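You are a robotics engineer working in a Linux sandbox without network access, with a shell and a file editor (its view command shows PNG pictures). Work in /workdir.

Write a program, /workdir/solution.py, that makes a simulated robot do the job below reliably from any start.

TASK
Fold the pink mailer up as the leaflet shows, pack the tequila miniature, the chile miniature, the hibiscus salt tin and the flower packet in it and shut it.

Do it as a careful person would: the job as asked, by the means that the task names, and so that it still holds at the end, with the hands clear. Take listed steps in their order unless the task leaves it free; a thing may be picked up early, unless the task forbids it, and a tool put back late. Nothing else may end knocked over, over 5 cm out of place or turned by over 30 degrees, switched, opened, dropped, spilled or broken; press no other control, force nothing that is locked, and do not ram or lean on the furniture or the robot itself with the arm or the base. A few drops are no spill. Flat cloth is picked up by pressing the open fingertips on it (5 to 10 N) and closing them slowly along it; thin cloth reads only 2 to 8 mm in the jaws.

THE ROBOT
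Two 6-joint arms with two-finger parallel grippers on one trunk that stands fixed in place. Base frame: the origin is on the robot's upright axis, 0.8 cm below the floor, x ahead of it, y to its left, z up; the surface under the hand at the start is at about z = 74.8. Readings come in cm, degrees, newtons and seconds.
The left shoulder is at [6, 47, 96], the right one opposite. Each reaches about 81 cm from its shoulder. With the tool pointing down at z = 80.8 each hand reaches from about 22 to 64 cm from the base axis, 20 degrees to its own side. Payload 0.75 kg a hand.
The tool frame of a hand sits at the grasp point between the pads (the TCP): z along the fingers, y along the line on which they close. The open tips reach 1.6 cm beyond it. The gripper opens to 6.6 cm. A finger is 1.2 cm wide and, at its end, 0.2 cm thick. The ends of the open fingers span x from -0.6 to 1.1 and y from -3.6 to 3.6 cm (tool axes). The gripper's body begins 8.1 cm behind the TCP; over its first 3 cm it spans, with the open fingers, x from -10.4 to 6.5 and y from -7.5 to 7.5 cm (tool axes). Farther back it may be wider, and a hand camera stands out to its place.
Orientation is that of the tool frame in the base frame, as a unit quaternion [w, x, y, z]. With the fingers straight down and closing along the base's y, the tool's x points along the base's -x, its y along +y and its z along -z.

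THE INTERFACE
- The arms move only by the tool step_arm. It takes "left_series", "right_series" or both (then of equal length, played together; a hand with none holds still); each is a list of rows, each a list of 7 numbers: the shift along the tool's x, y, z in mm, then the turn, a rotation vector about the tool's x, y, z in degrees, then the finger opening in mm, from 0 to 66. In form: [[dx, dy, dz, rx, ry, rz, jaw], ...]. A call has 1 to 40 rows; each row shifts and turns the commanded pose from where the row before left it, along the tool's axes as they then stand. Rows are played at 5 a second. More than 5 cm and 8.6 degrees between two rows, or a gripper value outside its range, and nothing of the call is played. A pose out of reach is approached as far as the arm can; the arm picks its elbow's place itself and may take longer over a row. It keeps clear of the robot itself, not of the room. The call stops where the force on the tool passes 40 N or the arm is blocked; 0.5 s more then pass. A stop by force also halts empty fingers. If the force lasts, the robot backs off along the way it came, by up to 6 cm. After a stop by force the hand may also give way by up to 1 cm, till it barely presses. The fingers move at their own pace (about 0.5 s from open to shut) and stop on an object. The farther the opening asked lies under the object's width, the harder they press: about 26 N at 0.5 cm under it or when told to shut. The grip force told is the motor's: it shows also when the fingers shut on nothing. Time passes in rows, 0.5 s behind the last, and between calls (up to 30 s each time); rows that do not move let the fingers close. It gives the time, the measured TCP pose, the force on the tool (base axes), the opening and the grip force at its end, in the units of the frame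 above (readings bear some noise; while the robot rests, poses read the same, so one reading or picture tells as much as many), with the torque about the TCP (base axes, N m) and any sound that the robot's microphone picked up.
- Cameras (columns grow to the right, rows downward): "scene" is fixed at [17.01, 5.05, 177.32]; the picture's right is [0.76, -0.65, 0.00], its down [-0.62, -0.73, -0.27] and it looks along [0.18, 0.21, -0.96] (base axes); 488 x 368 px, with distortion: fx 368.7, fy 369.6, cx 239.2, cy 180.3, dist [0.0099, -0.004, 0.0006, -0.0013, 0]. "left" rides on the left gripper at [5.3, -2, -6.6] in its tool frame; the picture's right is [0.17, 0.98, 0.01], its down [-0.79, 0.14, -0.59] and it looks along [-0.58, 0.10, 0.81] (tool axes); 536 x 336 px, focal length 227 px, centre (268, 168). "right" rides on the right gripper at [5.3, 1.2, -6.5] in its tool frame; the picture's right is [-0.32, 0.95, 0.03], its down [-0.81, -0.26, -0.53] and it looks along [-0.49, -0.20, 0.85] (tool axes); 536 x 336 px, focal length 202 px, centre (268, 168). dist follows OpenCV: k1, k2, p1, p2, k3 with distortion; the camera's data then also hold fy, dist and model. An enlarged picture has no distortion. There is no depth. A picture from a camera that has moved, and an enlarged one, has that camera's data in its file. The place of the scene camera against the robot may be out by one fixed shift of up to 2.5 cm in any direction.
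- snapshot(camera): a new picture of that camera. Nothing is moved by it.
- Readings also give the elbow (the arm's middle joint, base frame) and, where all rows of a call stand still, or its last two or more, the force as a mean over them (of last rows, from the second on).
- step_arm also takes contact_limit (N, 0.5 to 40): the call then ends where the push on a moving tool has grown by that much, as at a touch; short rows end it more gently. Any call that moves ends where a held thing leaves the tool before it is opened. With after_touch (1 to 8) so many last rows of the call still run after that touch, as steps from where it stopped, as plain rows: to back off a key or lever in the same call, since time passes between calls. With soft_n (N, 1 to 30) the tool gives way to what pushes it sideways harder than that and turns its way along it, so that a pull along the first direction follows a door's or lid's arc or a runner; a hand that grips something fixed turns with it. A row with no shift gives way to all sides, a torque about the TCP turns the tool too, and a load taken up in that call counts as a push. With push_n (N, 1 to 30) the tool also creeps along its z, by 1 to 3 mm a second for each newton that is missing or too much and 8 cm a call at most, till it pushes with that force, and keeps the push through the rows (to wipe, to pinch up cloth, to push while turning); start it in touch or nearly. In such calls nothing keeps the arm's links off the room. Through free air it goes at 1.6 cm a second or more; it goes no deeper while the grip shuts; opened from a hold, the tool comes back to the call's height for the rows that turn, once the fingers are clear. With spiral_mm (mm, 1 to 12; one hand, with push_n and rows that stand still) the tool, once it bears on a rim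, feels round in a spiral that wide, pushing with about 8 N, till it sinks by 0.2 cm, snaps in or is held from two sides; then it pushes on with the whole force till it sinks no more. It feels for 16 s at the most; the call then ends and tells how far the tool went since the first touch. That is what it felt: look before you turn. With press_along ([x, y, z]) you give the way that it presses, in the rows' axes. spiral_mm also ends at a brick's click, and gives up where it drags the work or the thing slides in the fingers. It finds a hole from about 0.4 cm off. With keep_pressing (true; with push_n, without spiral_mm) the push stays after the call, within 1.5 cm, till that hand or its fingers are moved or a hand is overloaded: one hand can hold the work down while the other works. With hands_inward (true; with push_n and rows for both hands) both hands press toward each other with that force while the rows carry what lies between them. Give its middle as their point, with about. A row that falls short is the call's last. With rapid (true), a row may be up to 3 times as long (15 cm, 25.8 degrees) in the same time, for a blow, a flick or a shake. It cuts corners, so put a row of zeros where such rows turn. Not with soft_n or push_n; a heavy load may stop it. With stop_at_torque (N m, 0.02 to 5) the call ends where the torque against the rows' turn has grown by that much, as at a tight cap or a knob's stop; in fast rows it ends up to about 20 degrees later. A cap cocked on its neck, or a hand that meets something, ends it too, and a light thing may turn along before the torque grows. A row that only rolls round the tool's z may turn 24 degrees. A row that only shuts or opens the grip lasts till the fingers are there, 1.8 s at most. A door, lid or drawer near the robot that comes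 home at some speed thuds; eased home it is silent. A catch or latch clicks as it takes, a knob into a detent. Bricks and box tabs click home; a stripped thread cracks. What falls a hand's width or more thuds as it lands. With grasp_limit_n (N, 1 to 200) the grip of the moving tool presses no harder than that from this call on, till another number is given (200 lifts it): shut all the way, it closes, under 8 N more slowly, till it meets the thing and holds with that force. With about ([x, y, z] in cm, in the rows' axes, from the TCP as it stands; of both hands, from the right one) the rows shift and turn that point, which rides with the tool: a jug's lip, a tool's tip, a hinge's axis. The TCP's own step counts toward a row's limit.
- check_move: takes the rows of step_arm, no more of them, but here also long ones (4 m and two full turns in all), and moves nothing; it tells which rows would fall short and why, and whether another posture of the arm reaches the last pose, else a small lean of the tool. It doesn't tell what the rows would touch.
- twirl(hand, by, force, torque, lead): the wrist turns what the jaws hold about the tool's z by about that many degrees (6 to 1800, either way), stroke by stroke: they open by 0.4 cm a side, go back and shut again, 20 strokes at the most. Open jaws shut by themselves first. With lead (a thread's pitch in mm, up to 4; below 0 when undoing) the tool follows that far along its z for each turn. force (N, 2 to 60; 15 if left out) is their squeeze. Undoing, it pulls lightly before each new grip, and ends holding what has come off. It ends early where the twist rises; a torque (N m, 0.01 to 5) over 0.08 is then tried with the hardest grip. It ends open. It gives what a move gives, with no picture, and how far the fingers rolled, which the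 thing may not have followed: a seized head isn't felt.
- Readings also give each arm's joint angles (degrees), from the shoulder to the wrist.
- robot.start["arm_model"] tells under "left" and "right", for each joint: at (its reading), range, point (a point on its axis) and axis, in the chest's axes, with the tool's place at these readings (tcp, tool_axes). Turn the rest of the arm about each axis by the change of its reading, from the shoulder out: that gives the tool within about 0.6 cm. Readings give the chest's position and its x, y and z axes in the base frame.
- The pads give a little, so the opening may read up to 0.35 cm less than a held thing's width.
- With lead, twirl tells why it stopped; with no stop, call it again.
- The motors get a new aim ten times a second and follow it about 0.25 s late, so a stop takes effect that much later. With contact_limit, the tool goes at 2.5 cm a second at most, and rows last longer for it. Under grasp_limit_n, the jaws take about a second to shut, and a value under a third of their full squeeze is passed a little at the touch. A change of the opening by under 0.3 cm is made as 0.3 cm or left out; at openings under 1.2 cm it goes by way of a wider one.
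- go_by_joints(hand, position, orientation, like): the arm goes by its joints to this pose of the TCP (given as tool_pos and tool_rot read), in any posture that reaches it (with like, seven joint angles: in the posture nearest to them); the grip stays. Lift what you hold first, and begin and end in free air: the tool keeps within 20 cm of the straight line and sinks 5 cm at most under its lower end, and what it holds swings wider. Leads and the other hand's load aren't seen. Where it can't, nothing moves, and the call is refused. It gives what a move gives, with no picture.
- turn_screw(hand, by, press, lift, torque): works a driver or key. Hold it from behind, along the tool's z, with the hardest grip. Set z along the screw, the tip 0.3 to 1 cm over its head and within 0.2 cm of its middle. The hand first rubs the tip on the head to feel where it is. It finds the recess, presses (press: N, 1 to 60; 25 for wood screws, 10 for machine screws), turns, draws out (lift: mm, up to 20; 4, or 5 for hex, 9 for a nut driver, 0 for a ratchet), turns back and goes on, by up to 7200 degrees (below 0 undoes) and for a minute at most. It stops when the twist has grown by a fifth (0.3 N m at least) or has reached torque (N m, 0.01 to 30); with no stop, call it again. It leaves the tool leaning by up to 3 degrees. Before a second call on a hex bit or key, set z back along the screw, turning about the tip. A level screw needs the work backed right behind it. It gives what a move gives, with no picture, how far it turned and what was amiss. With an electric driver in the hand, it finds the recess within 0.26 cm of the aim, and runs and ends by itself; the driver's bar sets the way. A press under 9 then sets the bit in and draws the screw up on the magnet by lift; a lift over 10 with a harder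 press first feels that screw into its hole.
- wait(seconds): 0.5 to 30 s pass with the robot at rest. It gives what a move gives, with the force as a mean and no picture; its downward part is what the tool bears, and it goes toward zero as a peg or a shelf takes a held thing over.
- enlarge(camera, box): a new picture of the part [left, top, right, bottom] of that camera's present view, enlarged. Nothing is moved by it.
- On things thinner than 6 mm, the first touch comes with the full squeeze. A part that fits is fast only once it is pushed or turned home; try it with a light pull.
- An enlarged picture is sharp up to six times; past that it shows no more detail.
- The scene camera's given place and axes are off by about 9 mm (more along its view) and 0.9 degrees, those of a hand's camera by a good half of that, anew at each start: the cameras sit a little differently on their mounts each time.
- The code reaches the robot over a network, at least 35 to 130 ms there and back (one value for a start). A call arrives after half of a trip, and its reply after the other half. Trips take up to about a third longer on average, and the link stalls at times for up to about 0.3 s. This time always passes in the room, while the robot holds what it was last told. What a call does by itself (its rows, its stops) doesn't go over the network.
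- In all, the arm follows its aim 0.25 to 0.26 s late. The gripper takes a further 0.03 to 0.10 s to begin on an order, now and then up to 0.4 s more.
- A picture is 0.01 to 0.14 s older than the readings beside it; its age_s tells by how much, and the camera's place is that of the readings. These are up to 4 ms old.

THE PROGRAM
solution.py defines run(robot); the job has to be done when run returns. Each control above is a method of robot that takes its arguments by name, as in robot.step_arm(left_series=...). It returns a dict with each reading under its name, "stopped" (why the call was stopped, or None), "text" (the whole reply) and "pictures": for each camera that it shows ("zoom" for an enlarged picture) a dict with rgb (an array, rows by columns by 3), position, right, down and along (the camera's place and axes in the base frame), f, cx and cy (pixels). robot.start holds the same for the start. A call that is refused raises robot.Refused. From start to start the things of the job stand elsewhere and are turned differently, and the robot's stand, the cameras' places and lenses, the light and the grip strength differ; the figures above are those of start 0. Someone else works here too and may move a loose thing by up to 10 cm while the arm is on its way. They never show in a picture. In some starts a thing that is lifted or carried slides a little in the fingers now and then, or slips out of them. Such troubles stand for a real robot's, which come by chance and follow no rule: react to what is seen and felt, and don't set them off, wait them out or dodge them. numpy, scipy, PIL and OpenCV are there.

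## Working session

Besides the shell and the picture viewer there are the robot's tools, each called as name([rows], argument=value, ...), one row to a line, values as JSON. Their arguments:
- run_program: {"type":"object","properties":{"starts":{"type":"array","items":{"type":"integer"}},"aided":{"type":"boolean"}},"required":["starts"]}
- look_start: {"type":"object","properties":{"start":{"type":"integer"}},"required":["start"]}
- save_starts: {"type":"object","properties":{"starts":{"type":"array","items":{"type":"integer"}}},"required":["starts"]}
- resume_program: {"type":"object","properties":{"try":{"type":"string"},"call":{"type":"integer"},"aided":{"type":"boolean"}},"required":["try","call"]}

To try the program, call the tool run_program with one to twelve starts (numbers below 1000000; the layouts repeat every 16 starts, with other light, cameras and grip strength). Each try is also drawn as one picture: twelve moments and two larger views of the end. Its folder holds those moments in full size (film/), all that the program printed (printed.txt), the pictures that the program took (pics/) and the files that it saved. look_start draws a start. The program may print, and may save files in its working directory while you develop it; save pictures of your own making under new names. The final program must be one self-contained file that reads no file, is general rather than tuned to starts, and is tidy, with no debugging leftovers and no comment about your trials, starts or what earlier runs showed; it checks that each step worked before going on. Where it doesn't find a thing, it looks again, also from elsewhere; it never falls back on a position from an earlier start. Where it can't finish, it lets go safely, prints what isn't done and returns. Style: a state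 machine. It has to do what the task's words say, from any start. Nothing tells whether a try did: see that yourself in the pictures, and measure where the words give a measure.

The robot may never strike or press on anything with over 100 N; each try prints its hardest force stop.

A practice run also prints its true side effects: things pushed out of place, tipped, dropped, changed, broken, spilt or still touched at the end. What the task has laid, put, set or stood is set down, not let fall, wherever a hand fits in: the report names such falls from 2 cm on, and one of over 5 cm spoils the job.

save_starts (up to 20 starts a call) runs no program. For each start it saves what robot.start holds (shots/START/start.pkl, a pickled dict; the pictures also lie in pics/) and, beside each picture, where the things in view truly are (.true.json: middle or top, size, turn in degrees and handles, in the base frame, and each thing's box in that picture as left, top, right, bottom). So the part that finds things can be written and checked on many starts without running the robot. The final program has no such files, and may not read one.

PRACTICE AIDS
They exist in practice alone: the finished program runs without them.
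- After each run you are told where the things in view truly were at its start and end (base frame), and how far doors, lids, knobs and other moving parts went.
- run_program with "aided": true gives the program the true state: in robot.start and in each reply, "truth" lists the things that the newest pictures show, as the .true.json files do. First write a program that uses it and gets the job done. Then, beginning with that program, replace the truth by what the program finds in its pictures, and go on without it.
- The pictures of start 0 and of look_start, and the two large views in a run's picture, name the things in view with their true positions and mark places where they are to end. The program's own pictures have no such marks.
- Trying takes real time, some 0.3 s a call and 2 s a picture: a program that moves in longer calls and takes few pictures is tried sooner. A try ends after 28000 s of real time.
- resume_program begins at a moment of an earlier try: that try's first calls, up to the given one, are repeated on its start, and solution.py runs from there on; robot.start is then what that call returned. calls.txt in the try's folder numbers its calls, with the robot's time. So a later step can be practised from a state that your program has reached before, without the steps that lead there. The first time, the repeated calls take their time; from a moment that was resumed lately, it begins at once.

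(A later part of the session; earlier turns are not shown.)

```bash
cd /workdir && cat src/30_blank.py src/50_job.py dev/hooks.py dev/common.py mk.sh dry.py
```

```text
# ---------------------------------------------------------------- the flat blank

HALF_OUTLINE = [
    (0, -10.97), (0.55, -11.12), (0.97, -11.55), (1.12, -12.08), (9.6, -12.08), (9.6, -11.9), (12.58, -11.72),
    (15.1, -10.3), (15.1, -6.7), (14.72, -6.3), (14.72, -6.1), (16.15, -6.1), (16.15, -5.68), (22.7, -5.37),
    (22.7, -4.32), (23, -4.08), (23, -2.2), (22.7, -1.95), (22.7, 1.95), (23, 2.2), (23, 4.08), (22.7, 4.32),
    (22.7, 5.37), (16.15, 5.68), (16.15, 6.1), (14.72, 6.1), (14.72, 6.3), (15.1, 6.7), (15.1, 10.3),
    (12.58, 11.72), (9.6, 11.9), (9.6, 12.18), (8.85, 12.18), (8.85, 12.45), (9.65, 12.58), (10.3, 12.87),
    (11.38, 13.63), (12.3, 14.62), (13.22, 15.92), (14.02, 17.27), (14.02, 21.15), (8.85, 23.05), (8.85, 23.7),
    (8.33, 23.7), (8.33, 27), (8.15, 27.9), (7.6, 28.6), (7.1, 28.95), (6.2, 29.2)]
OUTLINE = np.array(HALF_OUTLINE + [(-x, y) for x, y in HALF_OUTLINE[:0:-1]])
SLOTS = [vec(x, y) + [(-0.23, -1.25), (-0.23, 1.25), (0.23, 1.25), (0.23, -1.25)]
         for x in (-9.27, 9.27) for y in (-3.13, 3.13)]


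def rim(loops, step=0.5):
    """Points along closed polygons, with their outward normals."""
    points, normals = [], []
    for loop in loops:
        for a, b in zip(loop, np.roll(loop, -1, 0)):
            length = norm(b - a)
            if length > 0.55:
                n = max(1, int(length / step))
                points += [(*(a + (b - a) * t), 0) for t in (np.arange(n) + 0.5) / n]
                normals += [((b - a)[1] / length, (a - b)[0] / length, 0)] * n
    return np.array(points), np.array(normals)


RIM, RIM_NORMALS = rim([OUTLINE] + SLOTS)


def camera_pose(picture):
    return pose(picture['position'], orthonormal(np.column_stack([picture[k] for k in ('right', 'down', 'along')])))


def pixels(picture, points):
    """Array coordinates (column, row) of points given in the camera's frame."""
    depth = np.maximum(points[..., 2], 1e-2)
    x, y = points[..., 0] / depth, points[..., 1] / depth
    if 'dist' in picture:
        k1, k2, p1, p2, k3 = picture['dist']
        x, y = np.clip(x, -3, 3), np.clip(y, -3, 3)
        r = np.minimum(x * x + y * y, 2)
        x, y = x * k + 2 * p1 * x * y + p2 * (r + 2 * x * x), y * k + p1 * (r + 2 * y * y) + 2 * p2 * x * y
    return np.stack([picture['cx'] - 0.5 + picture['f'] * x, picture['cy'] - 0.5 + picture.get('fy', picture['f']) * y], -1)


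def sample(image, at):
    at = np.clip(at, -1e4, 1e4).astype(np.float32)
    return cv2.remap(image, at[..., 0], at[..., 1], cv2.INTER_LINEAR)


def smooth(picture, sigma=0.7):
    return cv2.GaussianBlur(picture['rgb'].astype(np.float32), (0, 0), sigma)


def search_blank(picture, camera, level, near=None):
    """Rough pose of the flat blank: its outline matched against the picture laid flat on the table."""
    image = smooth(picture, 1.2)
    redness = (image[..., 0] - image[..., 1]) / (image[..., 0] + image[..., 1] + 10)
    evidence = ((redness > 0.11) & (image[..., 0] > 75)).astype(np.float32) - ((redness < 0.02) & (image[..., 1] > 35))
    centre, reach, yaws = vec(40, 15), 60, np.arange(0, 360, 4)
    if near is not None:
        centre, reach, yaws = near[:2, 3], 32 + 14, heading(near[:3, 0]) + np.arange(-24, 25, 3)
    ticks = np.arange(-reach, reach + 1.0)
    grid = np.stack([*np.meshgrid(ticks + centre[0], ticks + centre[1]), np.full((len(ticks),) * 2, level)], -1)
    plan = sample(evidence, pixels(picture, apply(inv(camera), grid)))
    best = (-np.inf, None)
    for yaw in yaws:
        shape = np.zeros((65, 65), np.float32)
        cv2.fillPoly(shape, [np.round((OUTLINE @ rot(Z * yaw)[:2, :2].T + 32) * 16).astype(np.int32)], 1, shift=4)
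        shape = 2 * shape - cv2.dilate(shape, np.ones((9, 9)))
        _, score, _, at = cv2.minMaxLoc(cv2.matchTemplate(plan, shape, cv2.TM_CCORR))
        if score > best[0]:
            best = (score, flat_pose(*(centre + at + 32 - reach), level, yaw))
    return best[1]


def fit_blank(picture, T, reaches=(20, 12, 7, 4, 3)):
    """Refine T, the flat blank's pose in the camera's frame, on its rim.

    Gives the pose, how many rim points agree with it, and the information matrix of the pose."""
    image = smooth(picture)
    red, green = image[..., 0] - image[..., 1], image[..., 1].copy()
    size = vec(*red.shape[::-1])
    for reach in reaches:
        at = pixels(picture, apply(T, RIM))
        along = pixels(picture, apply(T, RIM + 0.05 * np.cross(Z, RIM_NORMALS))) - at
        out = pixels(picture, apply(T, RIM + 0.05 * RIM_NORMALS)) - at
        normal = along[:, ::-1] * [1, -1] / (norm(along, axis=1)[:, None] + 1e-9)
        normal *= np.sign((normal * out).sum(1))[:, None]
        ticks = np.arange(-reach - 3, reach + 3.1, 0.5)
        probes = at[:, None] + ticks[None, :, None] * normal[:, None]
        r, g = sample(red, probes), sample(green, probes)
        ticks, drop = ticks[6:-6], np.maximum(r[:, 4:-8] - r[:, 8:-4], 0)
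        inside = ((probes[:, 6:-6] > 4) & (probes[:, 6:-6] < size - 5)).all(-1)
        strength = drop * (r[:, 12:] < 8) * (r[:, :-12] > 20) * (g[:, 12:] > 30) * inside
        peak = np.argmax(strength * np.exp(-0.5 * (ticks / reach) ** 2), 1)
        seen = (strength[np.arange(len(peak)), peak] > 10) & (apply(T, RIM)[:, 2] > 3)
        if seen.sum() < 25:
            return T, 0, np.zeros((6, 6))
        window = np.clip(peak[:, None] + np.arange(-3, 4), 0, len(ticks) - 1)
        weight = np.take_along_axis(drop, window, 1) ** 2 + 1e-9
        found = (at + normal * ((weight * ticks[window]).sum(1) / weight.sum(1))[:, None])[seen]

        def misses(x):
            return np.r_[((pixels(picture, apply(T @ twist(x), RIM[seen])) - found) * normal[seen]).sum(1), 0.03 * x]

        fit = least_squares(misses, np.zeros(6), loss='cauchy', f_scale=max(0.5, reach / 6), max_nfev=15)
        T = T @ twist(fit.x)
    return T, int((abs(fit.fun[:-6]) < 0.5).sum()), fit.jac.T @ fit.jac


def viewpoints(arm, picture, blank, count):
    """Varied postures from which the hand's camera sees much of the blank's rim."""
    rng, options = np.random.default_rng(1), []
    rows, columns = picture['rgb'].shape[:2]
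    for _ in range(1500):
        p = vec(rng.uniform(28, 44), rng.uniform(0, 32) if arm.side < 0 else rng.uniform(-14, 14), blank[2, 3] + rng.uniform(7, 20))
        R = rot(Z * heading(p - arm.shoulder)) @ rot(X * rng.uniform(-35, 35)) @ rot(Y * rng.uniform(-40, 15)) @ DOWN @ rot(Z * rng.uniform(-160, 160))
        at = pixels(picture, apply(inv(pose(p, R) @ arm.mount) @ blank, RIM))
        if ((at > 10) & (at < [columns - 10, rows / 2])).all(1).sum() > 95:
            q = arm.solve(pose(p, R))
            if q is not None and q[4] > 20 and q[2] > 25 and abs(q[3]) < 65 and abs(q[5]) < 165:
                options.append(q)
                if len(options) == 80:
                    break
    if len(options) < count:
        raise Trouble('the %s hand cannot look at the mailer' % arm.hand)
    options = np.array(options)
    scaled = options / options.std(0)
    chosen = [int(np.argmin(options[:, 5]))]
    while len(chosen) < count:
        chosen.append(int(np.argmax(norm(scaled[:, None] - scaled[chosen], axis=2).min(1))))
    return sorted(options[chosen], key=lambda q: q[5])


def calibrate(arms, views, blank):
    """Joint offsets, camera mounts and the blank's pose from views (arm, q, picture, pose seen, information)."""
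    floor = np.diag(vec(0.04, 0.04, 0.04, 0.05, 0.05, 0.05) ** 2)
    weights = [np.linalg.cholesky(inv(inv(info + 1e-6 * np.eye(6)) + floor)).T for *_, info in views]
    spread = np.r_[np.tile([1.5, 0.6, 0.6, 3.5, 1.5, 3.5, 0.4, 0.4, 0.6, 0.3, 0.3, 0.3], 2), 5, 5, 2, 10]

    def misses(x):
        for arm, part in zip(arms, (x[:12], x[12:24])):
            arm.offset, arm.mount_error = part[:6].copy(), part[6:].copy()
        B = blank @ flat_pose(*x[24:])
        return np.concatenate([W @ untwist(inv(arm.camera(picture, q) @ seen) @ B)
                               for (arm, q, picture, seen, _), W in zip(views, weights)] + [x / spread])

    before = [arm.offset for arm in arms]
    start = np.concatenate([np.r_[arm.offset, arm.mount_error] for arm in arms] + [np.zeros(4)])
    fit = least_squares(misses, start, loss='soft_l1', f_scale=2, x_scale=spread, max_nfev=25)
    worst = abs(misses(fit.x)[:-28]).reshape(-1, 6).max(1)
    for arm, offset in zip(arms, before):
        arm.goal = arm.goal + arm.offset - offset
    return blank @ flat_pose(*fit.x[24:]), worst


# ---------------------------------------------------------------- the job

class Job(Hands):
    """The state machine: each state does one step, checks it and names the next."""

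    def survey(self):
        """Find the blank and use it to calibrate both arms and all three cameras."""
        self.rest()
        scene = self.picture('scene')
        camera = camera_pose(scene)
        seen, agree, _ = fit_blank(scene, inv(camera) @ search_blank(scene, camera, 74.6))
        rough = camera @ seen
        blank = flat_pose(*rough[:2, 3], 74.6, heading(rough[:3, 0]))
        note('scene', agree, untwist(blank))
        views = []
        for arm in self.arms:
            lags = []
            for q in viewpoints(arm, self.robot.start['pictures'][arm.hand], blank, 9):
                before = arm.goal
                self.play({arm: arm.swing(q) + [(q, arm.jaw, FREE)]})
                lags.append((np.sign(q - before) * (abs(q - before) > 2), arm.goal - arm.offset + arm.bias + arm.lead * arm.play - arm.q))
                picture = self.picture(arm.hand)
                camera = arm.camera(picture)
                fits = [fit_blank(picture, inv(camera) @ guess) for guess in (blank, search_blank(picture, camera, blank[2, 3], blank))]
                T, agree, info = max(fits, key=lambda fit: fit[1])
                note(arm.hand, q, [f[1] for f in fits])
                if agree >= 60:
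                    views.append((arm, arm.q, picture, T, info))
            for j in range(6):
                rows = np.array([(abs(way[j]), way[j], abs(way[j]) * lag[j]) for way, lag in lags] + [(1, 0, arm.bias[j]), (0, 2, 2 * arm.play[j])])
                arm.bias[j], play = np.linalg.lstsq(rows[:, :2], rows[:, 2], rcond=None)[0]
                arm.play[j] = max(0.1, play)
            self.rest(arm)
            blank, worst = calibrate(self.arms, views, blank)
            note('cal', untwist(blank), worst)
        for arm in self.arms:
            note(arm.hand, 'off', arm.offset, 'mount', arm.mount_error, 'bias', arm.bias, 'play', arm.play)
        self.scene_fix = blank @ inv(rough)
        self.box, self.table = Mailer(blank), blank[2, 3] - CARD
        self.blocks = {'trunk': (vec(-20, -58, 77), vec(17.5, 58, 83.5))}
        return 'next'

# ---- development only
import pickle, os, time, traceback, glob
np.set_printoptions(precision=2,suppress=True,linewidth=220)
_OUT=None; LOG=[]; DRY=False
def note(*a):
    global _OUT
    if _OUT is None: _OUT=open('out.txt','w')
    print(*[round(x,2) if isinstance(x,float) else x for x in a],file=_OUT,flush=True)
class Spy:
    def __init__(s,robot): s.r=robot; s.start=robot.start; s.Refused=robot.Refused; s.n=0; s.truth={}; s.fresh={}; s.clock=0; s.tag=''; s.job=None; s.eat(robot.start)
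    def eat(s,r):
        s.clock=r.get('clock',s.clock); s.fresh={t['name'].replace('pink mailer ',''):t for t in r.get('truth') or []}; s.truth.update(s.fresh)
    def __getattr__(s,name):
        def call(**k):
            s.n+=1; r=getattr(s.r,name)(**k); s.eat(r)
            for l in r['text'].split('\n'):
                if not l.startswith(('left','right','clock','chest','stops so','hardest')) and name not in('snapshot','enlarge') : note('   >>',s.n,l)
            for c,p in (r.get('pictures') or {}).items():
                j=s.job; cam=k.get('camera',c)
                LOG.append(dict(tag=f'{s.tag} #{s.n}',cam=cam,pic=p,truth=dict(s.fresh),box=(j.box.place,dict(j.box.angles)) if hasattr(j,'box') else None,fix=getattr(j,'scene_fix',None),
                   arms={a.hand:dict(q=a.q+a.offset,tip=a.tip,opening=a.opening,camera=a.camera(p) if a.hand==cam else None) for a in j.arms}))
            return r
        return call
def short(n): return ''.join(w[0] for w in n.split()).upper() if n!='lid' else 'LID'
def angles(j): return ' '.join(f"{short(n)}={t['now']:.0f}" for n,t in sorted(j.robot.fresh.items()) if 'now' in t and abs(t['now'])>=1)
def state(j,tag=''):
    B=inv(j.box.place); t=j.robot.fresh.get('pink mailer')
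    note(f'[{j.robot.n} {j.robot.clock:.0f}s] {tag}:',*[f"{a.hand[0]} {apply(B,a.tip[:3,3]).round(1)} e{(B[:3,:3]@(a.tip[:3,3]-a.aim[:3,3])).round(1)}" for a in j.arms if abs(a.goal-REST[a.hand]).max()>8],'|',angles(j),'|',*((t['centre'],t['yaw'],t['tilt']) if t else ()))
def peek(j,tag,cams=('scene',),at=(0,3,4),half=25):
    old=j.robot.tag; j.robot.tag=tag; fresh={}
    for c in cams:
        if c=='scene':
            sc=j.robot.start['pictures']['scene']; C=inv(j.scene_fix@camera_pose(sc)); p=apply(C@j.box.place,at); u=pixels(sc,p); w=half*sc['f']/p[2]
            j.robot.enlarge(camera='scene',box=[int(v) for v in np.clip([u[0]-w,u[1]-w*.75,u[0]+w,u[1]+w*.75],0,[488,368,488,368])])
        else: j.robot.snapshot(camera=c)
        fresh.update(j.robot.fresh)
    j.robot.fresh=fresh; state(j,tag); j.robot.tag=old
def keep(j,name):
    d=dict(j.__dict__); r=d.pop('robot'); arms=[dict(a.__dict__,chain=None) for a in d.pop('arms')]; d.pop('left'); d.pop('right'); d['box']=(j.box.place,j.box.angles)
    pickle.dump((d,arms,r.start,name),open(f'ck_{r.n}.pkl','wb')); note(f'=== {name} at call {r.n}, {r.clock:.0f}s, cpu {time.process_time():.0f}')
def restore(robot,path):
    d,arms,start,name=pickle.load(open(path,'rb')); now=robot.start; robot.start=start; robot.n=int(path.split('_')[-1][:-4])
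    j=Job(robot); j.blocks={'trunk': (vec(-20, -58, 77), vec(17.5, 58, 83.5))}; j.__dict__.update(d); j.box=Mailer(*j.box) if isinstance(j.box,tuple) else Mailer(j.box)
    for a,s in zip(j.arms,arms): s.pop('chain'); a.__dict__.update(s)
    return j,name
def run(robot):
    robot=Spy(robot)
    try:
        j,name=restore(robot,RESUME) if RESUME else (Job(robot),'survey')
        robot.job=j; experiment(j,name)
    except Exception: note(traceback.format_exc())
    finally:
        for e in LOG: e['pic']=dict(e['pic'])
        pickle.dump(LOG,open('log.pkl','wb')); pickle.dump(MOT,open('mot.pkl','wb'))
PIV={'front wall':(0,-5.9),'back wall':(0,5.9),'left outer wall':(-9.87,0),'right outer wall':(9.87,0)}
FLAT={'left wall top':(-15.93,0),'right wall top':(15.93,0),'left inner wall':(-16.62,0),'right inner wall':(16.62,0)}
def true_box(T):
    m=T['pink mailer']; P=[((0,0),m['centre'])]+[(p,T[n]['pivot']) for n,p in PIV.items() if n in T]
    P+=[(p,T[n]['pivot']) for n,p in FLAT.items() if n in T and T[n]['pivot'][2]<m['centre'][2]+.6]
    ax=[(n,heading(T[n]['axis'])) for n in T if 'axis' in T[n] and (n in PIV or n in FLAT or n in('lid','tuck flap'))]
    def f(x):
        B=flat_pose(x[0],x[1],0,x[2])
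        return np.r_[np.concatenate([(apply(B,(*a,0))-b)[:2] for a,b in P])/.03,(x[2]-m['yaw'])/.3,[wrap(x[2]-h,90)/.3 for n,h in ax[:1]]]
    x=least_squares(f,[*m['centre'][:2],m['yaw']]).x
    return flat_pose(x[0],x[1],0,x[2])
def see_truth(j,tag='see',cams=('scene',)):
    peek(j,tag,cams); T=true_box(j.robot.fresh)
    if not hasattr(j,'bridge'): j.bridge=j.box.place@inv(T)
    j.box=j.box.moved(j.bridge@T).bent({n:t['now'] for n,t in j.robot.fresh.items() if 'now' in t})
def closeup(j,arm,finger,tag,half=26):
    if DRY: return
    p=j.robot.start['pictures'][arm.hand]; u=pixels(p,apply(inv(arm.mount@twist(arm.mount_error)),Y*arm.side*finger*(arm.opening/2+.2)))
    j.robot.tag=tag; j.robot.enlarge(camera=arm.hand,box=[int(v) for v in (u[0]-half*1.4,u[1]-half,u[0]+half*1.4,u[1]+half)])

MOT=[]
_take=Body.take
def take(self,reply):
    q0=[a.q for a in self.arms]; _take(self,reply)
    MOT.append([dict(n=self.robot.n,q0=p,q=a.q,cmd=a.chain.ik(a.told@Chain.TIP,a.q)[0],goal=a.goal-a.offset,lead=a.lead,bias=a.bias,play=a.play,push=a.push,force=a.force,torque=reply[a.hand+'_torque']) for a,p in zip(self.arms,q0)])
Body.take=take
def look(j,angles={},tag='see',cams=('scene',)):
    j.box=j.box.bent(angles); see_truth(j,tag,cams)
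Job.look=look
def span(a,b,step=6): return np.linspace(a,b,math.ceil(abs(b-a)/step)+1)
def shift_item(j,arm,name,to):
    if DRY: return
    j.robot.snapshot(camera='scene'); t=j.robot.truth[name]; p=apply(j.bridge,(*t['centre'][:2],0)); yaw=t['yaw']+heading(j.bridge[:3,0])
    if t['size'][0]<t['size'][1]: yaw+=90
    def G(x,y,z,yaw): return pose((x,y,j.table+z),pointing(yaw,90,0))
    yaw=wrap(yaw-30,180)+30; yaw2=yaw+wrap(to[2]-yaw,180)
    j.travel(arm,G(*p[:2],3.5,yaw),6.6); j.move(arm,G(*p[:2],.35,yaw)); j.grip(arm,0,grasp_limit_n=7); note(name,arm.opening)
    if arm.opening<1: j.grip(arm,6.6,grasp_limit_n=200); j.move(arm,shifted(arm.aim,4*Z)); return
    j.move(arm,G(*p[:2],1.3,yaw),G(*to[:2],1.3,yaw2),G(*to[:2],.35,yaw2)); j.grip(arm,6.6,grasp_limit_n=200); j.move(arm,G(*to[:2],4,yaw2))
def slot_grip(j,a,y,roll):
    K=lambda x,z,F=0,jaw=0:(x,y,z,0,90,roll,jaw,0,0,-F)
    j.go(a,K(9.2,2))
    for x in (9.2,9.1,9.3,9.15,9.25,9,9.4):
        j.trace(a,K(x,.9),K(x,.4),step=.4); j.settle(a); j.trace(a,K(x,.2),K(x,-.15,2),K(x,-.15,5),step=.3); p=j.tip_of(a)
        j.grip(a,1.3); note('tap',p,a.opening,j.tip_of(a)); closeup(j,a,0,'tap')
        if a.opening<.7: return
        j.let_go(a,1); j.look()
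    raise Trouble('no slot')
def carry(j,a,to):
    B=j.box.place; turn=wrap(to[2]-heading(B[:3,0])); G=inv(B)@shifted(a.tip,.25*Z)
    j.move(a,*[flat_pose(*(B[:2,3]+(vec(*to[:2])-B[:2,3])*t),B[2,3],heading(B[:3,0])+turn*t)@G for t in np.linspace(0,1,9)],step=1.2,turn=4)
    j.box=j.box.moved(flat_pose(*to[:2],B[2,3],to[2])); j.look(tag='carried')
def experiment(j,name):
    name=globals().get('FIRST') or name
    while 's_'+name in globals():
        name=globals()['s_'+name](j); keep(j,name)

#!/bin/bash
# mk.sh experiment.py [run call]
cd /workdir; { cat src/*.py dev/hooks.py dev/common.py dev/$1; if [ -n "$2" ]; then echo "RESUME='$(ls -d /workdir/runs/$2*)/ck_$3.pkl'"; else echo "RESUME=None"; fi; } > solution.py; python3 -m py_compile solution.py
#!/usr/bin/env python3
# dry run of solution.py from its checkpoint, no physics: prints clearances per call
import sys,types
src=open('/workdir/solution.py').read(); exec(src)
QUIET='-q' in sys.argv
def note(*a):
    if '-n' in sys.argv: print('   ',*a)
def peek(*a,**k): pass
see_truth=state=peek
def keep(j,name): print('==',name)
DRY=True
class R:
    start={}; n=0; clock=0; fresh={}; truth={}; tag=''
    def wait(s,**k): pass
    def snapshot(s,**k): pass
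def part(i): return 'tip' if i<24 and i%6<2 else 'fing' if i<24 else 'rail' if i<34 else 'brkt' if i<37 else 'motor' if i<39 else 'cam' if i<41 else 'arm'
def play(self,plan,**o):
    f=sys._getframe(1); who=f.f_code.co_name
    while f.f_code.co_name in('trace','move','travel','go','grip','park'): f=f.f_back
    for arm,rows in plan.items():
        G=[self.gaps(arm,q,jw) for q,jw,_ in rows]; Q=np.array([r[0] for r in rows]); msg=[]
        for k in G[0]:
            g=np.array([x[k] for x in G])
            if k in('mailer','table') and who not in('travel','park'): g[:,[i for i in range(24) if i%6<(2 if k=='table' else 4)]]=9
            r,i=np.unravel_index(g.argmin(),g.shape)
            if g[r,i]<(1.0 if k!='table' else .3): msg.append(f'{k}:{part(i)} {g[r,i]:.1f}@{r}')
        if abs(Q[:,4]).min()<14: msg.append(f'q5 {abs(Q[:,4]).min():.0f}')
        if Q[:,2].min()<35: msg.append(f'elbow {Q[:,2].min():.0f}')
        R.clock+=.6+.2*len(rows)
        if msg or not QUIET: print(f'{f.f_code.co_name}:{f.f_lineno} {who} {arm.hand[0]} n={len(rows)}',Q[-1].round().astype(int),*msg)
        arm.goal,arm.jaw,arm.push=rows[-1]; arm.q=arm.goal-arm.offset; arm.opening=arm.jaw
Body.play=play
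j,name=restore(R(),RESUME); experiment(j,name); print('time',R.clock,'cpu',time.process_time())
```

```bash
cd /workdir && cat dev/x13.py dev/x15.py dev/x20.py dev/x23.py; cat out.sh sheet.py dev/lib.py
```

```text
def look(j,angles={},tag='see',cams=('scene',)):
    j.box=j.box.bent(angles); see_truth(j,tag,cams)
Job.look=look
def span(a,b,step=6): return np.linspace(a,b,math.ceil(abs(b-a)/step)+1)
def shift_item(j,arm,name,to):
    if DRY: return
    j.robot.snapshot(camera='scene'); t=j.robot.truth[name]; p=apply(j.bridge,(*t['centre'][:2],0)); yaw=t['yaw']+heading(j.bridge[:3,0])
    if t['size'][0]<t['size'][1]: yaw+=90
    def G(x,y,z,yaw): return pose((x,y,j.table+z),pointing(yaw,90,0))
    yaw=wrap(yaw-30,180)+30; yaw2=yaw+wrap(to[2]-yaw,180)
    j.travel(arm,G(*p[:2],3.5,yaw),6.6); j.move(arm,G(*p[:2],.35,yaw)); j.grip(arm,0,grasp_limit_n=7); note(name,arm.opening)
    if arm.opening<1: j.grip(arm,6.6,grasp_limit_n=200); j.move(arm,shifted(arm.aim,4*Z)); return
    j.move(arm,G(*p[:2],1.3,yaw),G(*to[:2],1.3,yaw2),G(*to[:2],.35,yaw2)); j.grip(arm,6.6,grasp_limit_n=200); j.move(arm,G(*to[:2],4,yaw2))
def slot_grip(j,a,y,roll):
    K=lambda x,z,F=0,jaw=0:(x,y,z,0,90,roll,jaw,0,0,-F)
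    j.go(a,K(9.2,2))
    for x in (9.2,9.1,9.3,9.15,9.25,9,9.4):
        j.trace(a,K(x,.9),K(x,.4),step=.4); j.settle(a); j.trace(a,K(x,.2),K(x,-.15,2),K(x,-.15,5),step=.3); p=j.tip_of(a)
        j.grip(a,1.3); note('tap',p,a.opening,j.tip_of(a)); closeup(j,a,0,'tap')
        if a.opening<.7: return
        j.let_go(a,1); j.look()
    raise Trouble('no slot')
def carry(j,a,to):
    B=j.box.place; turn=wrap(to[2]-heading(B[:3,0])); G=inv(B)@shifted(a.tip,.25*Z)
    j.move(a,*[flat_pose(*(B[:2,3]+(vec(*to[:2])-B[:2,3])*t),B[2,3],heading(B[:3,0])+turn*t)@G for t in np.linspace(0,1,9)],step=1.2,turn=4)
    j.box=j.box.moved(flat_pose(*to[:2],B[2,3],to[2])); j.look(tag='carried')
def s_clear(j):
    L,R=j.arms; j.look()
    shift_item(j,R,'chile miniature',(26,-18.5,0)); shift_item(j,R,'flower packet',(44,-19,0)); j.park(R)
    slot_grip(j,L,3.1,-90); carry(j,L,(35,7,-12)); j.hold(R,7,-4,(80,55,0),jaw=4); j.grip(L,0); j.let_go(L); j.let_go(R); j.park(L); j.park(R); j.look()
    return 'front'
def s_front(j):
    L,R=j.arms
    j.hold(L,-2,-1.5,(285,50,0)); j.look()
    for el,jaw,F in ((85,3,10),(85,3,11),(80,0,11),(88,3,12),(85,3,13)):
        j.scoop(R,(4,-5.9),6.18,(90,el,90),jaw,60,F); j.look({'front wall':30},'scooped')
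        if j.box.angles['front wall']>15: break
    j.let_go(L); j.hold(L,-4,1.7,(280,52,0)); j.look()
    def K(a,F=0,press=0): return (*behind((11.7,-5.9),90,6.18,3.6,a,71,.7-.35*(a>140)),90,52,0,6,0,F*sin(a),F*cos(a)-press)
    a=j.box.angles['front wall']; k=vec(*K(max(a,32)))
    j.go(R,k+[0,-1.5,1,0,0,0,0,0,0,0]); j.trace(R,k+[0,-1.5,0,0,0,0,0,0,0,0],*[K(t,min(5,(t-a)/6)) for t in span(max(a,32),100,10)]); j.look({'front wall':100},'100')
    j.trace(R,*[K(t,6) for t in span(100,170,10)],K(175,0,12),K(175,0,20)); j.look({'front wall':175},'flat',('scene','left'))
    j.let_go(L); j.look()
    return 'lid'
def s_lid(j):
    L,R=j.arms; x=-5
    for el,jaw,F in ((85,3,11),(85,3,11),(80,0,11),(88,3,12),(85,3,13)):
        j.scoop(L,(x,11.98),17.22,(270,el,90),jaw,35,F); j.look({'lid':8},'scooped')
        if j.box.angles['lid']>4: break
    def K(a,r=None):
        r=r or np.interp(a,(0,8,20),(22.2,21.8,21))
        return (np.interp(a,(0,100),(-2,0)),5.9+r*cos(a),.1+r*sin(a),265,np.interp(a,(0,12,90,180),(50,25,25,55)),90,0)
    j.trace(L,(x,30.8,3,265,55,90,0),K(0,24.2),K(0))
    j.trace(L,*[K(t) for t in span(0,120,4)],*[K(t) for t in span(120,45,8)],step=2); j.look({'back wall':50,'lid':14},'arc1')
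    def K(a,F=0,r=8.6): return (0,5.9+r*cos(a),r*sin(a),265,np.interp(a,(50,90,160),(22,25,55)),90,0,0,-F*sin(a),F*cos(a))
    j.go(L,K(42)); j.trace(L,*[K(t,min(2.5,(t-42)/20)) for t in span(42,124)]); j.look({'back wall':118,'lid':20},'124')
    j.let_go(R,.3)
    def KR(a): return (*behind((11.7,-5.9),90,6.18,3.6,a,71,.7),90,52,0,6)
    j.trace(R,*[KR(t) for t in span(165,80,12)],(13,-13,4,90,52,0,6)); j.look({'front wall':100},'left'); j.park(R)
    j.trace(L,*[K(t,3) for t in span(124,156)],step=.6); j.look({'back wall':160,'lid':-12},'156',('scene','right'))
    j.trace(L,*[K(t) for t in span(156,75)]); j.look({'back wall':92,'lid':4}); j.park(L); j.look(tag='parked',cams=('scene','right'))
    return 'turn'
def experiment(j,name):
    name=globals().get('FIRST') or name
    while 's_'+name in globals():
        name=globals()['s_'+name](j); keep(j,name)

def s_front(j):
    L,R=j.arms
    j.hold(R,2,-1,(85,55,0)); j.look()
    for el,jaw,F in ((85,3,11),(85,3,11),(80,0,11),(88,3,12),(85,3,13)):
        j.scoop(L,(-1,11.98),17.22,(270,el,90),jaw,35,F); j.look({'lid':8},'scooped')
        if j.box.angles['lid']>4: break
    j.let_go(R); j.go(R,(3,-14,4,90,80,90,3)); j.hold(L,-1,-.5,(285,48,0)); j.look()
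    for el,jaw,F in ((80,3,12),(80,0,12),(85,3,12),(85,3,13)):
        j.scoop(R,(3,-5.9),6.18,(90,el,90),jaw,55,F); j.look({'front wall':23},'scooped')
        if j.box.angles['front wall']>14: break
    def F(a,f=0,press=0): return (*behind((0,-5.9),90,6.18,4.8,a,69,.6),90,np.interp(a,(70,135),(50,32)),0,6,0,f*sin(a),f*cos(a)-press)
    a=j.box.angles['front wall']; k=vec(*F(max(a,19)))
    j.go(R,k+[0,-1.2,1,0,0,0,0,0,0,0]); j.trace(R,k+[0,-1.2,0,0,0,0,0,0,0,0],*[F(t,min(4,(t-a)/6)) for t in span(max(a,19),135,10)],F(136,6,9)); j.look({'front wall':135},'135')
    j.let_go(L); j.look()
    return 'lid'
def s_lid(j):
    L,R=j.arms
    def K(a,r=None):
        r=r or np.interp(a,(0,8,20),(22.2,21.8,21))
        return (0,5.9+r*cos(a),.1+r*sin(a),265,np.interp(a,(0,12,90,180),(50,25,25,55)),90,0)
    j.go(L,(0,30.8,3,265,55,90,0)); j.trace(L,K(0,24.2),K(0))
    j.trace(L,*[K(t) for t in span(0,115,4)],step=2); j.look({'back wall':90,'lid':30},'arc1')
    j.trace(L,*[K(t) for t in span(115,40,8)],step=2); j.look({'back wall':45,'lid':14},'back')
    def K(a,F=0,r=8.6): return (0,5.9+r*cos(a),r*sin(a),265,np.interp(a,(50,90,160),(20,25,55)),90,0,0,-F*sin(a),F*cos(a))
    j.go(L,K(38)); j.trace(L,*[K(t,min(2.5,(t-38)/20)) for t in span(38,120)]); j.look({'back wall':114,'lid':20},'120')
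    j.trace(L,*[K(t,3) for t in span(120,138)],K(139,5),step=.6); j.look({'back wall':135,'lid':12},'139')
    j.robot.wait(seconds=20); j.look(tag='waited',cams=('scene','right'))
    j.trace(L,*[K(t) for t in span(139,70)]); j.look({'back wall':82,'lid':12})
    def F(a): return (*behind((0,-5.9),90,6.18,4.8,a,69,.6),90,np.interp(a,(70,135),(50,32)),0,6)
    j.trace(R,*[F(t) for t in span(135,60,12)]); j.look({'front wall':82})
    j.park(L); j.park(R); j.look(tag='parked',cams=('scene','right'))
    return 'turn'
def clamp(j,a,x,y,z,att,press=0,jaw=3):
    T=j.place_of(a,(x,y,z,*att,0)); j.travel(a,shifted(T,-5*T[:3,2]),jaw); j.move(a,T); j.settle(a); j.grip(a,0); note('clamp',a.opening)
    if press: j.move(a,T,push=-press*Z)
def unclamp(j,a,jaw=3):
    j.move(a,a.aim); j.grip(a,jaw); j.move(a,shifted(a.aim,-5*a.aim[:3,2]))
def carry(j,a,to):
    B=j.box.place; turn=wrap(to[2]-heading(B[:3,0])); G=inv(B)@a.aim
    j.move(a,*[flat_pose(*(B[:2,3]+(vec(*to[:2])-B[:2,3])*t),B[2,3]+.2*(0<t<1),heading(B[:3,0])+turn*t)@G for t in np.linspace(0,1,9)],step=1.2,turn=5)
    j.box=j.box.moved(flat_pose(*to[:2],B[2,3],to[2])); j.look(tag='carried')
def s_turn(j):
    L,R=j.arms
    j.robot.wait(seconds=15); j.look(tag='idle'); clamp(j,L,3,-6.3,3,(90,84,-90)); j.look(tag='clamped'); carry(j,L,(35,8.5,-50)); carry(j,L,(35,8.5,-90)); unclamp(j,L); j.look()
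    clamp(j,L,4,-5.9,2.5,(180,70,180),8); j.look({'front wall':90},'anchored',('scene','left'))
    return 'ears'
def ears(j,A):
    h=A.hand+' '
    for s,name,lean in ((-1,'front ear',0),(1,'back ear',.45)):
        def K(a):
            r,off=4,np.interp(a,(0,60),(.7,.3))
            return (9.5+r*cos(a)+off*sin(a),s*(5.9+lean-r*sin(a)+off*cos(a)),3,180+(s>0)*np.interp(a,(0,130),(25,0)),35 if s>0 else 50,0,0)
        k=vec(*K(-18)); j.go(A,k+[3,0,1,0,0,0,0]); j.trace(A,*[K(a) for a in span(-18,125,12)],(13,s*2.5,3,180,35,0,0)); j.look({h+name:65},name)
    K=lambda x,F=0:(x,.2,3,180,33,0,6.4,-F,0,0)
    j.trace(A,K(13),K(7.3,3)); j.look({h+'front ear':135,h+'back ear':135},'both',('scene',j.other(A).hand)); j.robot.wait(seconds=15); j.trace(A,K(7.3),K(14)); j.look({h+'front ear':80,h+'back ear':80},'ears',('scene',A.hand))
def s_ears(j):
    ears(j,j.right); return 'side'
def side(j,A):
    h=A.hand+' '; C=('scene',A.hand)
    def bent(a,b,c): return {h+'outer wall':a,h+'wall top':b,h+'inner wall':c}
    for el,jaw,F in ((80,3,10),(80,3,11),(85,3,10),(85,0,11)):
        j.scoop(A,(10.3,0),12.4,(180,el,-90*A.side),jaw,50,F); j.look(bent(13,0,0),'scooped',C)
        e=apply(inv(j.box.place)@j.box.frames[h+'inner wall'],(A.side*22.7,0,0))*[A.side,1,1]; note('edge at',e)
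        if e[2]>1.7: break
    def K(x,z,el,jaw=0,roll=0): return (x,-1.5,z,180,el,roll,jaw)
    def U(a): r=np.interp(a,(0,24),(11.6,10.6)); return K(9.87+r*cos(a),.1+r*sin(a),np.interp(a,(0,20),(55,45)))
    def V(a,r=4.5):
        x=9.2+r*cos(a)+.3*sin(a); return K(x,5.9+r*sin(a)-.2*cos(a),90,10.3-x,-90)
    j.go(A,K(24.5,2,55),-1); j.trace(A,K(24,.1,55),*[U(a) for a in span(0,52)],finger=-1); j.look(bent(50,0,0),'50',C)
    assert j.box.angles[h+'outer wall']>5
    path=[U(52),K(10,8.2,55),K(8.3,7.3,70,0,-30),K(7,6.3,85,0,-70),K(5.5,6.2,90,2,-90),V(180)]
    for i,(a,b) in enumerate(zip(path,path[1:])): j.trace(A,a,b,finger=-1)
def roll(j,A):
    C=('scene',A.hand); y=-1.5; h=A.hand+' '
    def K(x,z,jaw=None,el=90): return (x,y,z,180,el,-90,10.1-x if jaw is None else jaw)
    def V(a,r): return K(9.2+r*cos(a)+.3*sin(a),5.9+r*sin(a)-.2*cos(a))
    def see(t): j.look(tag=t,cams=C); note('   open',A.opening,A.force)
    j.trace(A,*[V(t,np.interp(t,(180,245),(4.8,4.3))) for t in span(180,245,8)],finger=-1); see('245')
    for z in (2.3,2.6,2.9):
        j.trace(A,V(245,4.2),K(8.9,z,.9),finger=-1); j.grip(A,0); see(f'pinch {z}')
        if A.opening<1.3: break
        j.grip(A,2.6); j.trace(A,V(245,4.3),finger=-1)
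    j.box=j.box.bent({h+'outer wall':90,h+'wall top':90,h+'inner wall':90,h+'front ear':90,h+'back ear':90})
    j.grip(A,3); j.trace(A,K(9.5,2,3),K(9.5,8,3)); see('done')
def seat(j,A):
    K=lambda z,F=0:(9.3,-1.5,z,180,90,-90,0,0,0,-F)
    j.heard=''; j.trace(A,K(8),K(6.6)); j.settle(A); j.trace(A,K(6.3,3),K(6.1,8)); j.look(tag='8N',cams=('scene',A.hand)); j.trace(A,K(6.1,15)); j.look(tag='15N',cams=('scene',A.hand)); j.trace(A,K(6.3),K(8)); j.look(tag='seated',cams=('scene',A.hand)); note('click' in j.heard)
def s_swap(j):
    L,R=j.arms
    seat(j,R); clamp(j,R,9.5,-1.5,3,(180,90,-90),8); unclamp(j,L); j.trace(L,(19,5.9,10,180,32,0,3)); j.look(tag='free',cams=('scene','left'))
    ears(j,L); return 'side2'
def s_side2(j):
    side(j,j.left); return 'roll2'
def s_roll2(j):
    L,R=j.arms
    roll(j,L); seat(j,L); unclamp(j,R); j.park(L); j.park(R); j.look(tag='parked',cams=('scene','left','right')); return 'pack'
def pack(j,name,x,z,force):
    if DRY: t=TRUTH[name]
    else: j.robot.snapshot(camera='scene'); t=j.robot.truth[name]
    p=apply(j.bridge,(*t['centre'][:2],0)); yaw=t['yaw']+heading(j.bridge[:3,0])+90*(t['size'][0]<t['size'][1]); w=min(t['size'][:2])
    A=j.left if p[1]>j.box.place[1,3] else j.right
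    P=j.place_of(A,(x,.3,z+.5,90,80,180,0)); qp=A.solve(P)
    Gs=[pose((*p[:2],j.table+.5),pointing(a,80,180)) for a in (yaw,yaw+180)]
    G=min((G for G in Gs if A.solve(G) is not None),key=lambda G:-min(g.min() for k,g in j.gaps(A,A.solve(G),6.6).items() if k!='table'))
    j.travel(A,shifted(G,3.5*Z),6.6); j.settle(A); j.move(A,G); j.grip(A,0,grasp_limit_n=force); w=A.opening if not DRY else w; note(name,w)
    j.move(A,shifted(G,8.5*Z)); j.travel(A,shifted(P,(8.5-z)*Z)); j.move(A,shifted(P,Z)); j.settle(A); j.move(A,shifted(P,-.1*Z),step=.3); j.grip(A,w+.7,grasp_limit_n=200); j.look(tag=name,cams=(A.hand,'scene'))
    j.move(A,shifted(P,-(9-z)*P[:3,2])); j.park(A)
def s_pack(j):
    global TRUTH
    if DRY:
        TRUTH={}
        for e in pickle.load(open(os.path.dirname(RESUME)+'/log.pkl','rb')): TRUTH.update(e['truth'])
    else: j.look(cams=('scene','left','right'))
    pack(j,'chile miniature',3.1,0,12); pack(j,'hibiscus salt tin',3.1,0,8); pack(j,'flower packet',3.1,1.8,5)
    j.look(tag='packed',cams=('scene','right')); return 'wings'
def on_panel(j,A,name,angles,point,z,x):
    m=vec(A.side,1,1); z,x=unit(m*z),unit(m*x)
    return j.box.bent(angles).frames[name]@pose(m*point,np.c_[x,np.cross(z,x),z])
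def s_wings(j):
    def W(A,lid,w,back=0): return on_panel(j,A,A.hand+' lid wing',{'lid':lid,A.hand+' lid wing':w},(12.3,19.2,-.15),(-sin(12),-cos(12),0),(cos(12),-sin(12),0))@pose(-back*Z)
    lid=j.box.angles['lid']; C=('scene','left','right')
    for A in j.arms: j.travel(A,W(A,lid,0,5),4)
    j.play({A:A.line([W(A,lid,0)]) for A in j.arms}); j.play({A:[(A.goal,0,FREE)]*2 for A in j.arms}); j.look(tag='pinched',cams=C); note([A.opening for A in j.arms])
    def go(path,tag):
        rows={A:[] for A in j.arms}
        for l,w in path:
            for A in j.arms: rows[A]=A.line([W(A,l,w)],0,3,8,rows[A],-1.5*Z)
        j.box=j.box.bent({'lid':l,'left lid wing':w,'right lid wing':w}); j.play(rows); j.look(tag=tag,cams=C); note([A.opening for A in j.arms])
    go([(lid+(10-lid)*w/94,w) for w in span(0,94)]+[(l,94) for l in span(10,46,4)]+[(48,90)],'l50')
    return 'tuck'
def s_tuck(j):
    L,R=j.arms; C=('scene','left','right')
    def off(A):
        j.move(A,A.aim); j.grip(A,1.3); T=shifted(A.aim,-3.5*A.aim[:3,2]); j.move(A,T,shifted(T,j.box.place[:3,0]*A.side*8+3*Z))
    def T(lid,t,back=0): return on_panel(j,L,'tuck flap',{'lid':lid,'tuck flap':t},(6.6+back,26.6,-.15),-X,Y)
    def go(path,tag):
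        j.move(L,*[T(*p) for p in path],step=1.5); j.look(dict(zip(('lid','tuck flap'),path[-1])),tag,C); note(L.opening)
    off(L); j.look(tag='left off',cams=C); lid=j.box.angles['lid']
    j.travel(L,T(lid,0,5),4); j.move(L,T(lid,0)); j.grip(L,0); note(L.opening); off(R); j.look(tag='right off',cams=C)
    K=lambda z,F=0:(9.5,0,z,180,50,0,6,-.15*F,0,-F)
    j.go(R,K(8)); j.trace(R,K(6.6)); j.settle(R); j.trace(R,K(6.2,3),K(6.15,7),K(6.15,14)); j.look(tag='held',cams=C)
    go([(l,0) for l in span(lid,72)],'72'); j.robot.wait(seconds=10)
    go([(np.interp(t,(0,40,100),(72,56,52)),t) for t in span(0,100)],'100'); j.robot.wait(seconds=10)
    j.grip(L,1); j.move(L,T(52,92),T(52,88,5)); j.look({'lid':47,'tuck flap':78},'free',C)
    return 'shut'
def s_shut(j):
    L,R=j.arms; C=('scene','right')
    L,R=R,L; C=('scene','left','right')
    def P(lid,t,out=0):
        p=apply(inv(j.box.place)@j.box.bent({'lid':lid,'tuck flap':t}).frames['tuck flap'],(-3,27,-.5-out)); return (*p,125,45,0,0)
    l0,t0=j.box.angles['lid'],j.box.angles['tuck flap']
    j.go(R,P(l0,t0,2))
    last=(l0,t0)
    for l,t in ((l0+2,100),(54,113),(62,113),(68,110)):
        j.trace(R,*[P(*p) for p in np.linspace(last,(l,t),5)],step=.5); last=(l,t); j.look({'lid':l,'tuck flap':t},f'{l:.0f} {t}',C)
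    j.trace(R,P(68,110,1),P(62,105,2.5)); j.look(tag='let',cams=C)
    def Q(lid,out=0,F=0):
        p=apply(inv(j.box.place)@j.box.bent({'lid':lid}).frames['lid'],(0,22,-.5-out)); return (*p,125,60,0,0,0,0,-F)
    l0=j.box.angles['lid']; j.go(R,Q(l0,2)); j.trace(R,*[Q(l) for l in span(l0,90,3)],Q(90,0,6)); j.look({'lid':90,'tuck flap':90},'pressed',C); j.robot.wait(seconds=10); j.let_go(R); j.look(tag='up',cams=C)
    j.let_go(L); j.park(L); j.park(R); j.robot.wait(seconds=10); j.look(tag='end',cams=('scene','left','right'))
    return 'end'
#!/bin/bash
cd /workdir; d=$(ls -d runs/* | tail -1); echo $d $(date +%H:%M); tail -n ${1:-200} $d/out.txt | cut -c1-260
#!/usr/bin/env python3
# usage: sheet.py RUNDIR|last[-n] indices(a:b,c) cols width
import sys,glob,pickle,cv2,numpy as np
def rundir(a):
    if a.startswith('last'): return sorted(glob.glob('/workdir/runs/*'))[-1+int(a[4:] or 0)]
    return glob.glob(f'/workdir/runs/{int(a):03d}_*')[0]
if __name__=='__main__':
    d=rundir(sys.argv[1]); L=pickle.load(open(d+'/log.pkl','rb'))
    idx=[]
    for s in sys.argv[2].split(','):
        if ':' in s: idx+=list(range(len(L)))[slice(*[int(x) if x else None for x in s.split(':')])]
        elif s.lstrip('-').isdigit(): idx.append(int(s)%len(L))
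        else: idx+=[i for i,e in enumerate(L) if s in e['tag']+' '+e['cam']]
    cols=int(sys.argv[3]); w=int(sys.argv[4]); h=int(w*.72)
    ims=[]
    for i in idx:
        im=L[i]['pic']['rgb'][...,::-1]; im=(255*(im/255.)**.75).astype(np.uint8)
        k=min(w/im.shape[1],h/im.shape[0]); im=cv2.resize(im,None,fx=k,fy=k,interpolation=cv2.INTER_AREA if k<1 else cv2.INTER_CUBIC)
        o=np.zeros((h,w,3),np.uint8); o[:im.shape[0],:im.shape[1]]=im[:h,:w]
        cv2.putText(o,f"{i} {L[i]['cam'][0]} {L[i]['tag']}",(3,13),0,.45,(0,255,255),1); ims.append(o)
    while len(ims)%cols: ims.append(ims[0]*0)
    cv2.imwrite(sys.argv[5] if len(sys.argv)>5 else '/workdir/v/a.png',np.vstack([np.hstack(ims[r:r+cols]) for r in range(0,len(ims),cols)]))
    print(d,len(L))
import glob,pickle,json,sys,time
exec(''.join(open(f).read() for f in sorted(glob.glob('/workdir/src/*.py'))))
np.set_printoptions(precision=2,suppress=True,linewidth=200)
def start(n): return pickle.load(open(f'/workdir/shots/{n}/start.pkl','rb'))
def truth(n):
    out={}
    for f in glob.glob(f'/workdir/shots/{n}/pics/*.true.json'):
        d=json.load(open(f)); d=d if isinstance(d,list) else d.get('things',d)
        out.update({t['name']:t for t in d})
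    return out
def rundir(a):
    a=str(a)
    if a.startswith('last'): return sorted(glob.glob('/workdir/runs/*'))[-1+int(a[4:] or 0)]
    return sorted(glob.glob(f'/workdir/runs/{int(a):03d}_*' if a.isdigit() else f'/workdir/runs/{a}'))[0]
def log(a): return pickle.load(open(rundir(a)+'/log.pkl','rb'))
def bgr(p,g=.75): return np.ascontiguousarray((255*(p['rgb'][...,::-1]/255.)**g).astype(np.uint8))
def sheet(ims,cols,out='/workdir/v/a.png'):
    h=max(i.shape[0] for i in ims); w=max(i.shape[1] for i in ims)
    ims=[cv2.copyMakeBorder(i,0,h-i.shape[0],0,w-i.shape[1],0) for i in ims]
    while len(ims)%cols: ims.append(ims[0]*0)
    cv2.imwrite(out,np.vstack([np.hstack(ims[r:r+cols]) for r in range(0,len(ims),cols)]))
```

```bash
cd /workdir && cat runs/057_start9/out.txt | cut -c1-300; python3 -c "
import pickle,numpy as np
np.set_printoptions(precision=0,suppress=True)
M=pickle.load(open('runs/057_start9/mot.pkl','rb'))
for m in M: print(m[0]['n'],m[0]['q0'],m[0]['q'],m[0]['cmd'])
"; cat runs/056_start9/out.txt | cut -c1-250; cat dev/x24.py
```

```text
[454 728s] left off: l [-16.8  -5.   13.2] e[-0.2 -0.   0.2] r [ 8.7 -1.8  8.4] e[-0.   0.1  0.2] | BW=91 FW=89 LFE=90 LIW=98 LLW=88 LOW=90 LWT=81 LID=46 RIW=97 RLW=89 ROW=90 RWT=82 TF=-1 | [34.2, 8.9, 74.4] -91.0 0
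   >> 455 the left upper arm leant on something, up to 24 N
   >> 455 stopped in row 11 (left hand): the arm was blocked (upper arm on something outside); the commanded pose is now the measured one
Traceback (most recent call last):
  File "solution.py", line 816, in run
    robot.job=j; experiment(j,name)
                 ~~~~~~~~~~^^^^^^^^
  File "solution.py", line 876, in experiment
    name=globals()['s_'+name](j); keep(j,name)
  File "solution.py", line 920, in s_tuck
    j.travel(L,T(lid,0,5),4); j.move(L,T(lid,0)); j.grip(L,0); note(L.opening); off(R); j.look(tag='right off',cams=C)
    ~~~~~~~~^^^^^^^^^^^^^^^^
  File "solution.py", line 637, in travel
    self.play({arm: self.route(arm, q, arm.jaw if jaw is None else jaw)})
    ~~~~~~~~~^^^^^^^^^^^^^^^^^^^^^^^^^^^^^^^^^^^^^^^^^^^^^^^^^^^^^^^^^^^^
  File "solution.py", line 290, in play
    raise Trouble(stop or 'a pose is out of reach')
<run_path>.Trouble: stopped in row 11 (left hand): the arm was blocked (upper arm on something outside); the commanded pose is now the measured one

449 [ 74.  23. 130. -93.  57. 145.] [ 74.  23. 130. -93.  57. 146.] [ 74.  24. 131. -93.  57. 147.]
450 [ 74.  23. 130. -93.  57. 146.] [ 74.  24. 130. -93.  57. 146.] [ 74.  24. 131. -93.  57. 147.]
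451 [ 74.  24. 130. -93.  57. 146.] [ 75.   4. 148. -91.  58. 144.] [ 75.   4. 148. -91.  57. 144.]
455 [ 75.   4. 148. -91.  58. 144.] [ 84. -31. 132. -64.  81.  93.] [ 17.  25. 140.  88.  90. -32.]
off [ 75.21   4.16 148.12 -90.82  57.78 144.02]
cut 99 452 [ 12.    26.75 140.49 101.32  87.58 -35.55] [ 12.  28. 140. 101.  88. -36.]
back 453
cut 17 454 [  8.38 -13.54 106.87   6.08  88.45  -2.16] [  8.22 -12.61 106.94   5.61  88.    -2.  ]
back 456
cut 22 457 [  9.55  -1.41 116.21  33.94  88.58 -11.36] [  9.33  -0.67 116.67  33.67  88.   -12.  ]
back 459
cut 27 460 [ 10.8   10.09 126.16  61.81  88.34 -21.24] [ 10.44  11.28 126.39  61.72  88.   -22.  ]
back 462
cut 31 463 [ 11.62  19.49 134.2   84.41  87.85 -29.13] [ 11.33  20.83 134.17  84.17  88.   -30.  ]
back 465
=== x at call 465, 804s, cpu 1
def s_tuck(j):
    L,R=j.arms
    A=L; j.move(A,A.aim); j.grip(A,1.3); T=shifted(A.aim,-3.5*A.aim[:3,2]); j.move(A,T,shifted(T,j.box.place[:3,0]*A.side*8+3*Z)); note('off',L.q)
    q0=L.goal; q1=REST['left']; q2=vec(12,28,140,101,88,-36)
    for cut in (99,17,22,27,31):
        rows=L.swing(q2,4,L.swing(q1,4)); j.play({L:rows[:cut]}); note('cut',cut,j.robot.n,L.q+L.offset,L.goal)
        if rows[cut:]: j.play({L:rows[cut:]})
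        j.play({L:L.swing(q0,4,L.swing(q1,4))}); note('back',j.robot.n)
    return 'x'
```

```bash
cd /workdir && ls runs/057_start9 runs/057_start9/film; cat runs/057_start9/printed.txt | head -30; python3 -c "
import pickle,numpy as np
np.set_printoptions(precision=0,suppress=True)
M=pickle.load(open('runs/054_start9/mot.pkl','rb'))
for m in M: 
  if m[0]['n']>448: print(m[0]['n'],m[0]['q0'],m[0]['q'],m[0]['cmd'])
"
```

```text
runs/057_start9:
calls.txt
film
film.png
log.pkl
mot.pkl
out.txt
pics
printed.txt
solution.py

runs/057_start9/film:
00_723s.png
01_723s.png
02_723s.png
03_723s.png
04_723s.png
05_723s.png
06_731s.png
07_731s.png
08_731s.png
09_731s.png
10_731s.png
11_731s.png
449 [ 74.  23. 130. -93.  57. 145.] [ 74.  23. 131. -93.  57. 146.] [ 74.  24. 131. -93.  57. 147.]
450 [ 74.  23. 131. -93.  57. 146.] [ 74.  24. 130. -93.  57. 146.] [ 74.  24. 131. -93.  57. 147.]
451 [ 74.  24. 130. -93.  57. 146.] [ 75.   4. 148. -91.  58. 144.] [ 75.   4. 148. -91.  57. 144.]
455 [ 75.   4. 148. -91.  58. 144.] [ 17.  24. 139.  88.  89. -31.] [ 12.  29. 141.  98.  90. -40.]
456 [ 17.  24. 139.  88.  89. -31.] [ 13.  28. 140.  98.  90. -39.] [ 12.  29. 141.  98.  90. -40.]
457 [ 13.  28. 140.  98.  90. -39.] [ 23.  29. 138. 108.  87. -38.] [ 23.  29. 138. 109.  87. -38.]
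458 [ 23.  29. 138. 108.  87. -38.] [ 23.  28. 138. 108.  87. -38.] [ 23.  29. 138. 109.  87. -38.]
459 [ 23.  28. 138. 108.  87. -38.] [ 23.  28. 138. 108.  87. -38.] [ 23.  29. 138. 109.  87. -38.]
460 [ 23.  28. 138. 108.  87. -38.] [ 23.  28. 138. 108.  87. -38.] [ 23.  29. 138. 109.  87. -38.]
461 [ 23.  28. 138. 108.  87. -38.] [ 23.  29. 138. 108.  87. -38.] [ 23.  29. 138. 109.  87. -38.]
465 [ 23.  29. 138. 108.  87. -38.] [ 25.  41. 140. 111.  92. -77.] [ 26.  42. 140. 112.  93. -78.]
470 [ 25.  41. 140. 111.  92. -77.] [  23.   41.  134.  107.   90. -150.] [  22.   42.  133.  108.   90. -152.]
475 [  23.   41.  134.  107.   90. -150.] [  23.   41.  134.  107.   89. -151.] [  22.   42.  133.  108.   90. -152.]
476 [  23.   41.  134.  107.   89. -151.] [  21.   42.  127.  105.   88. -141.] [  10.   43.  121.   95.   90. -128.]
```

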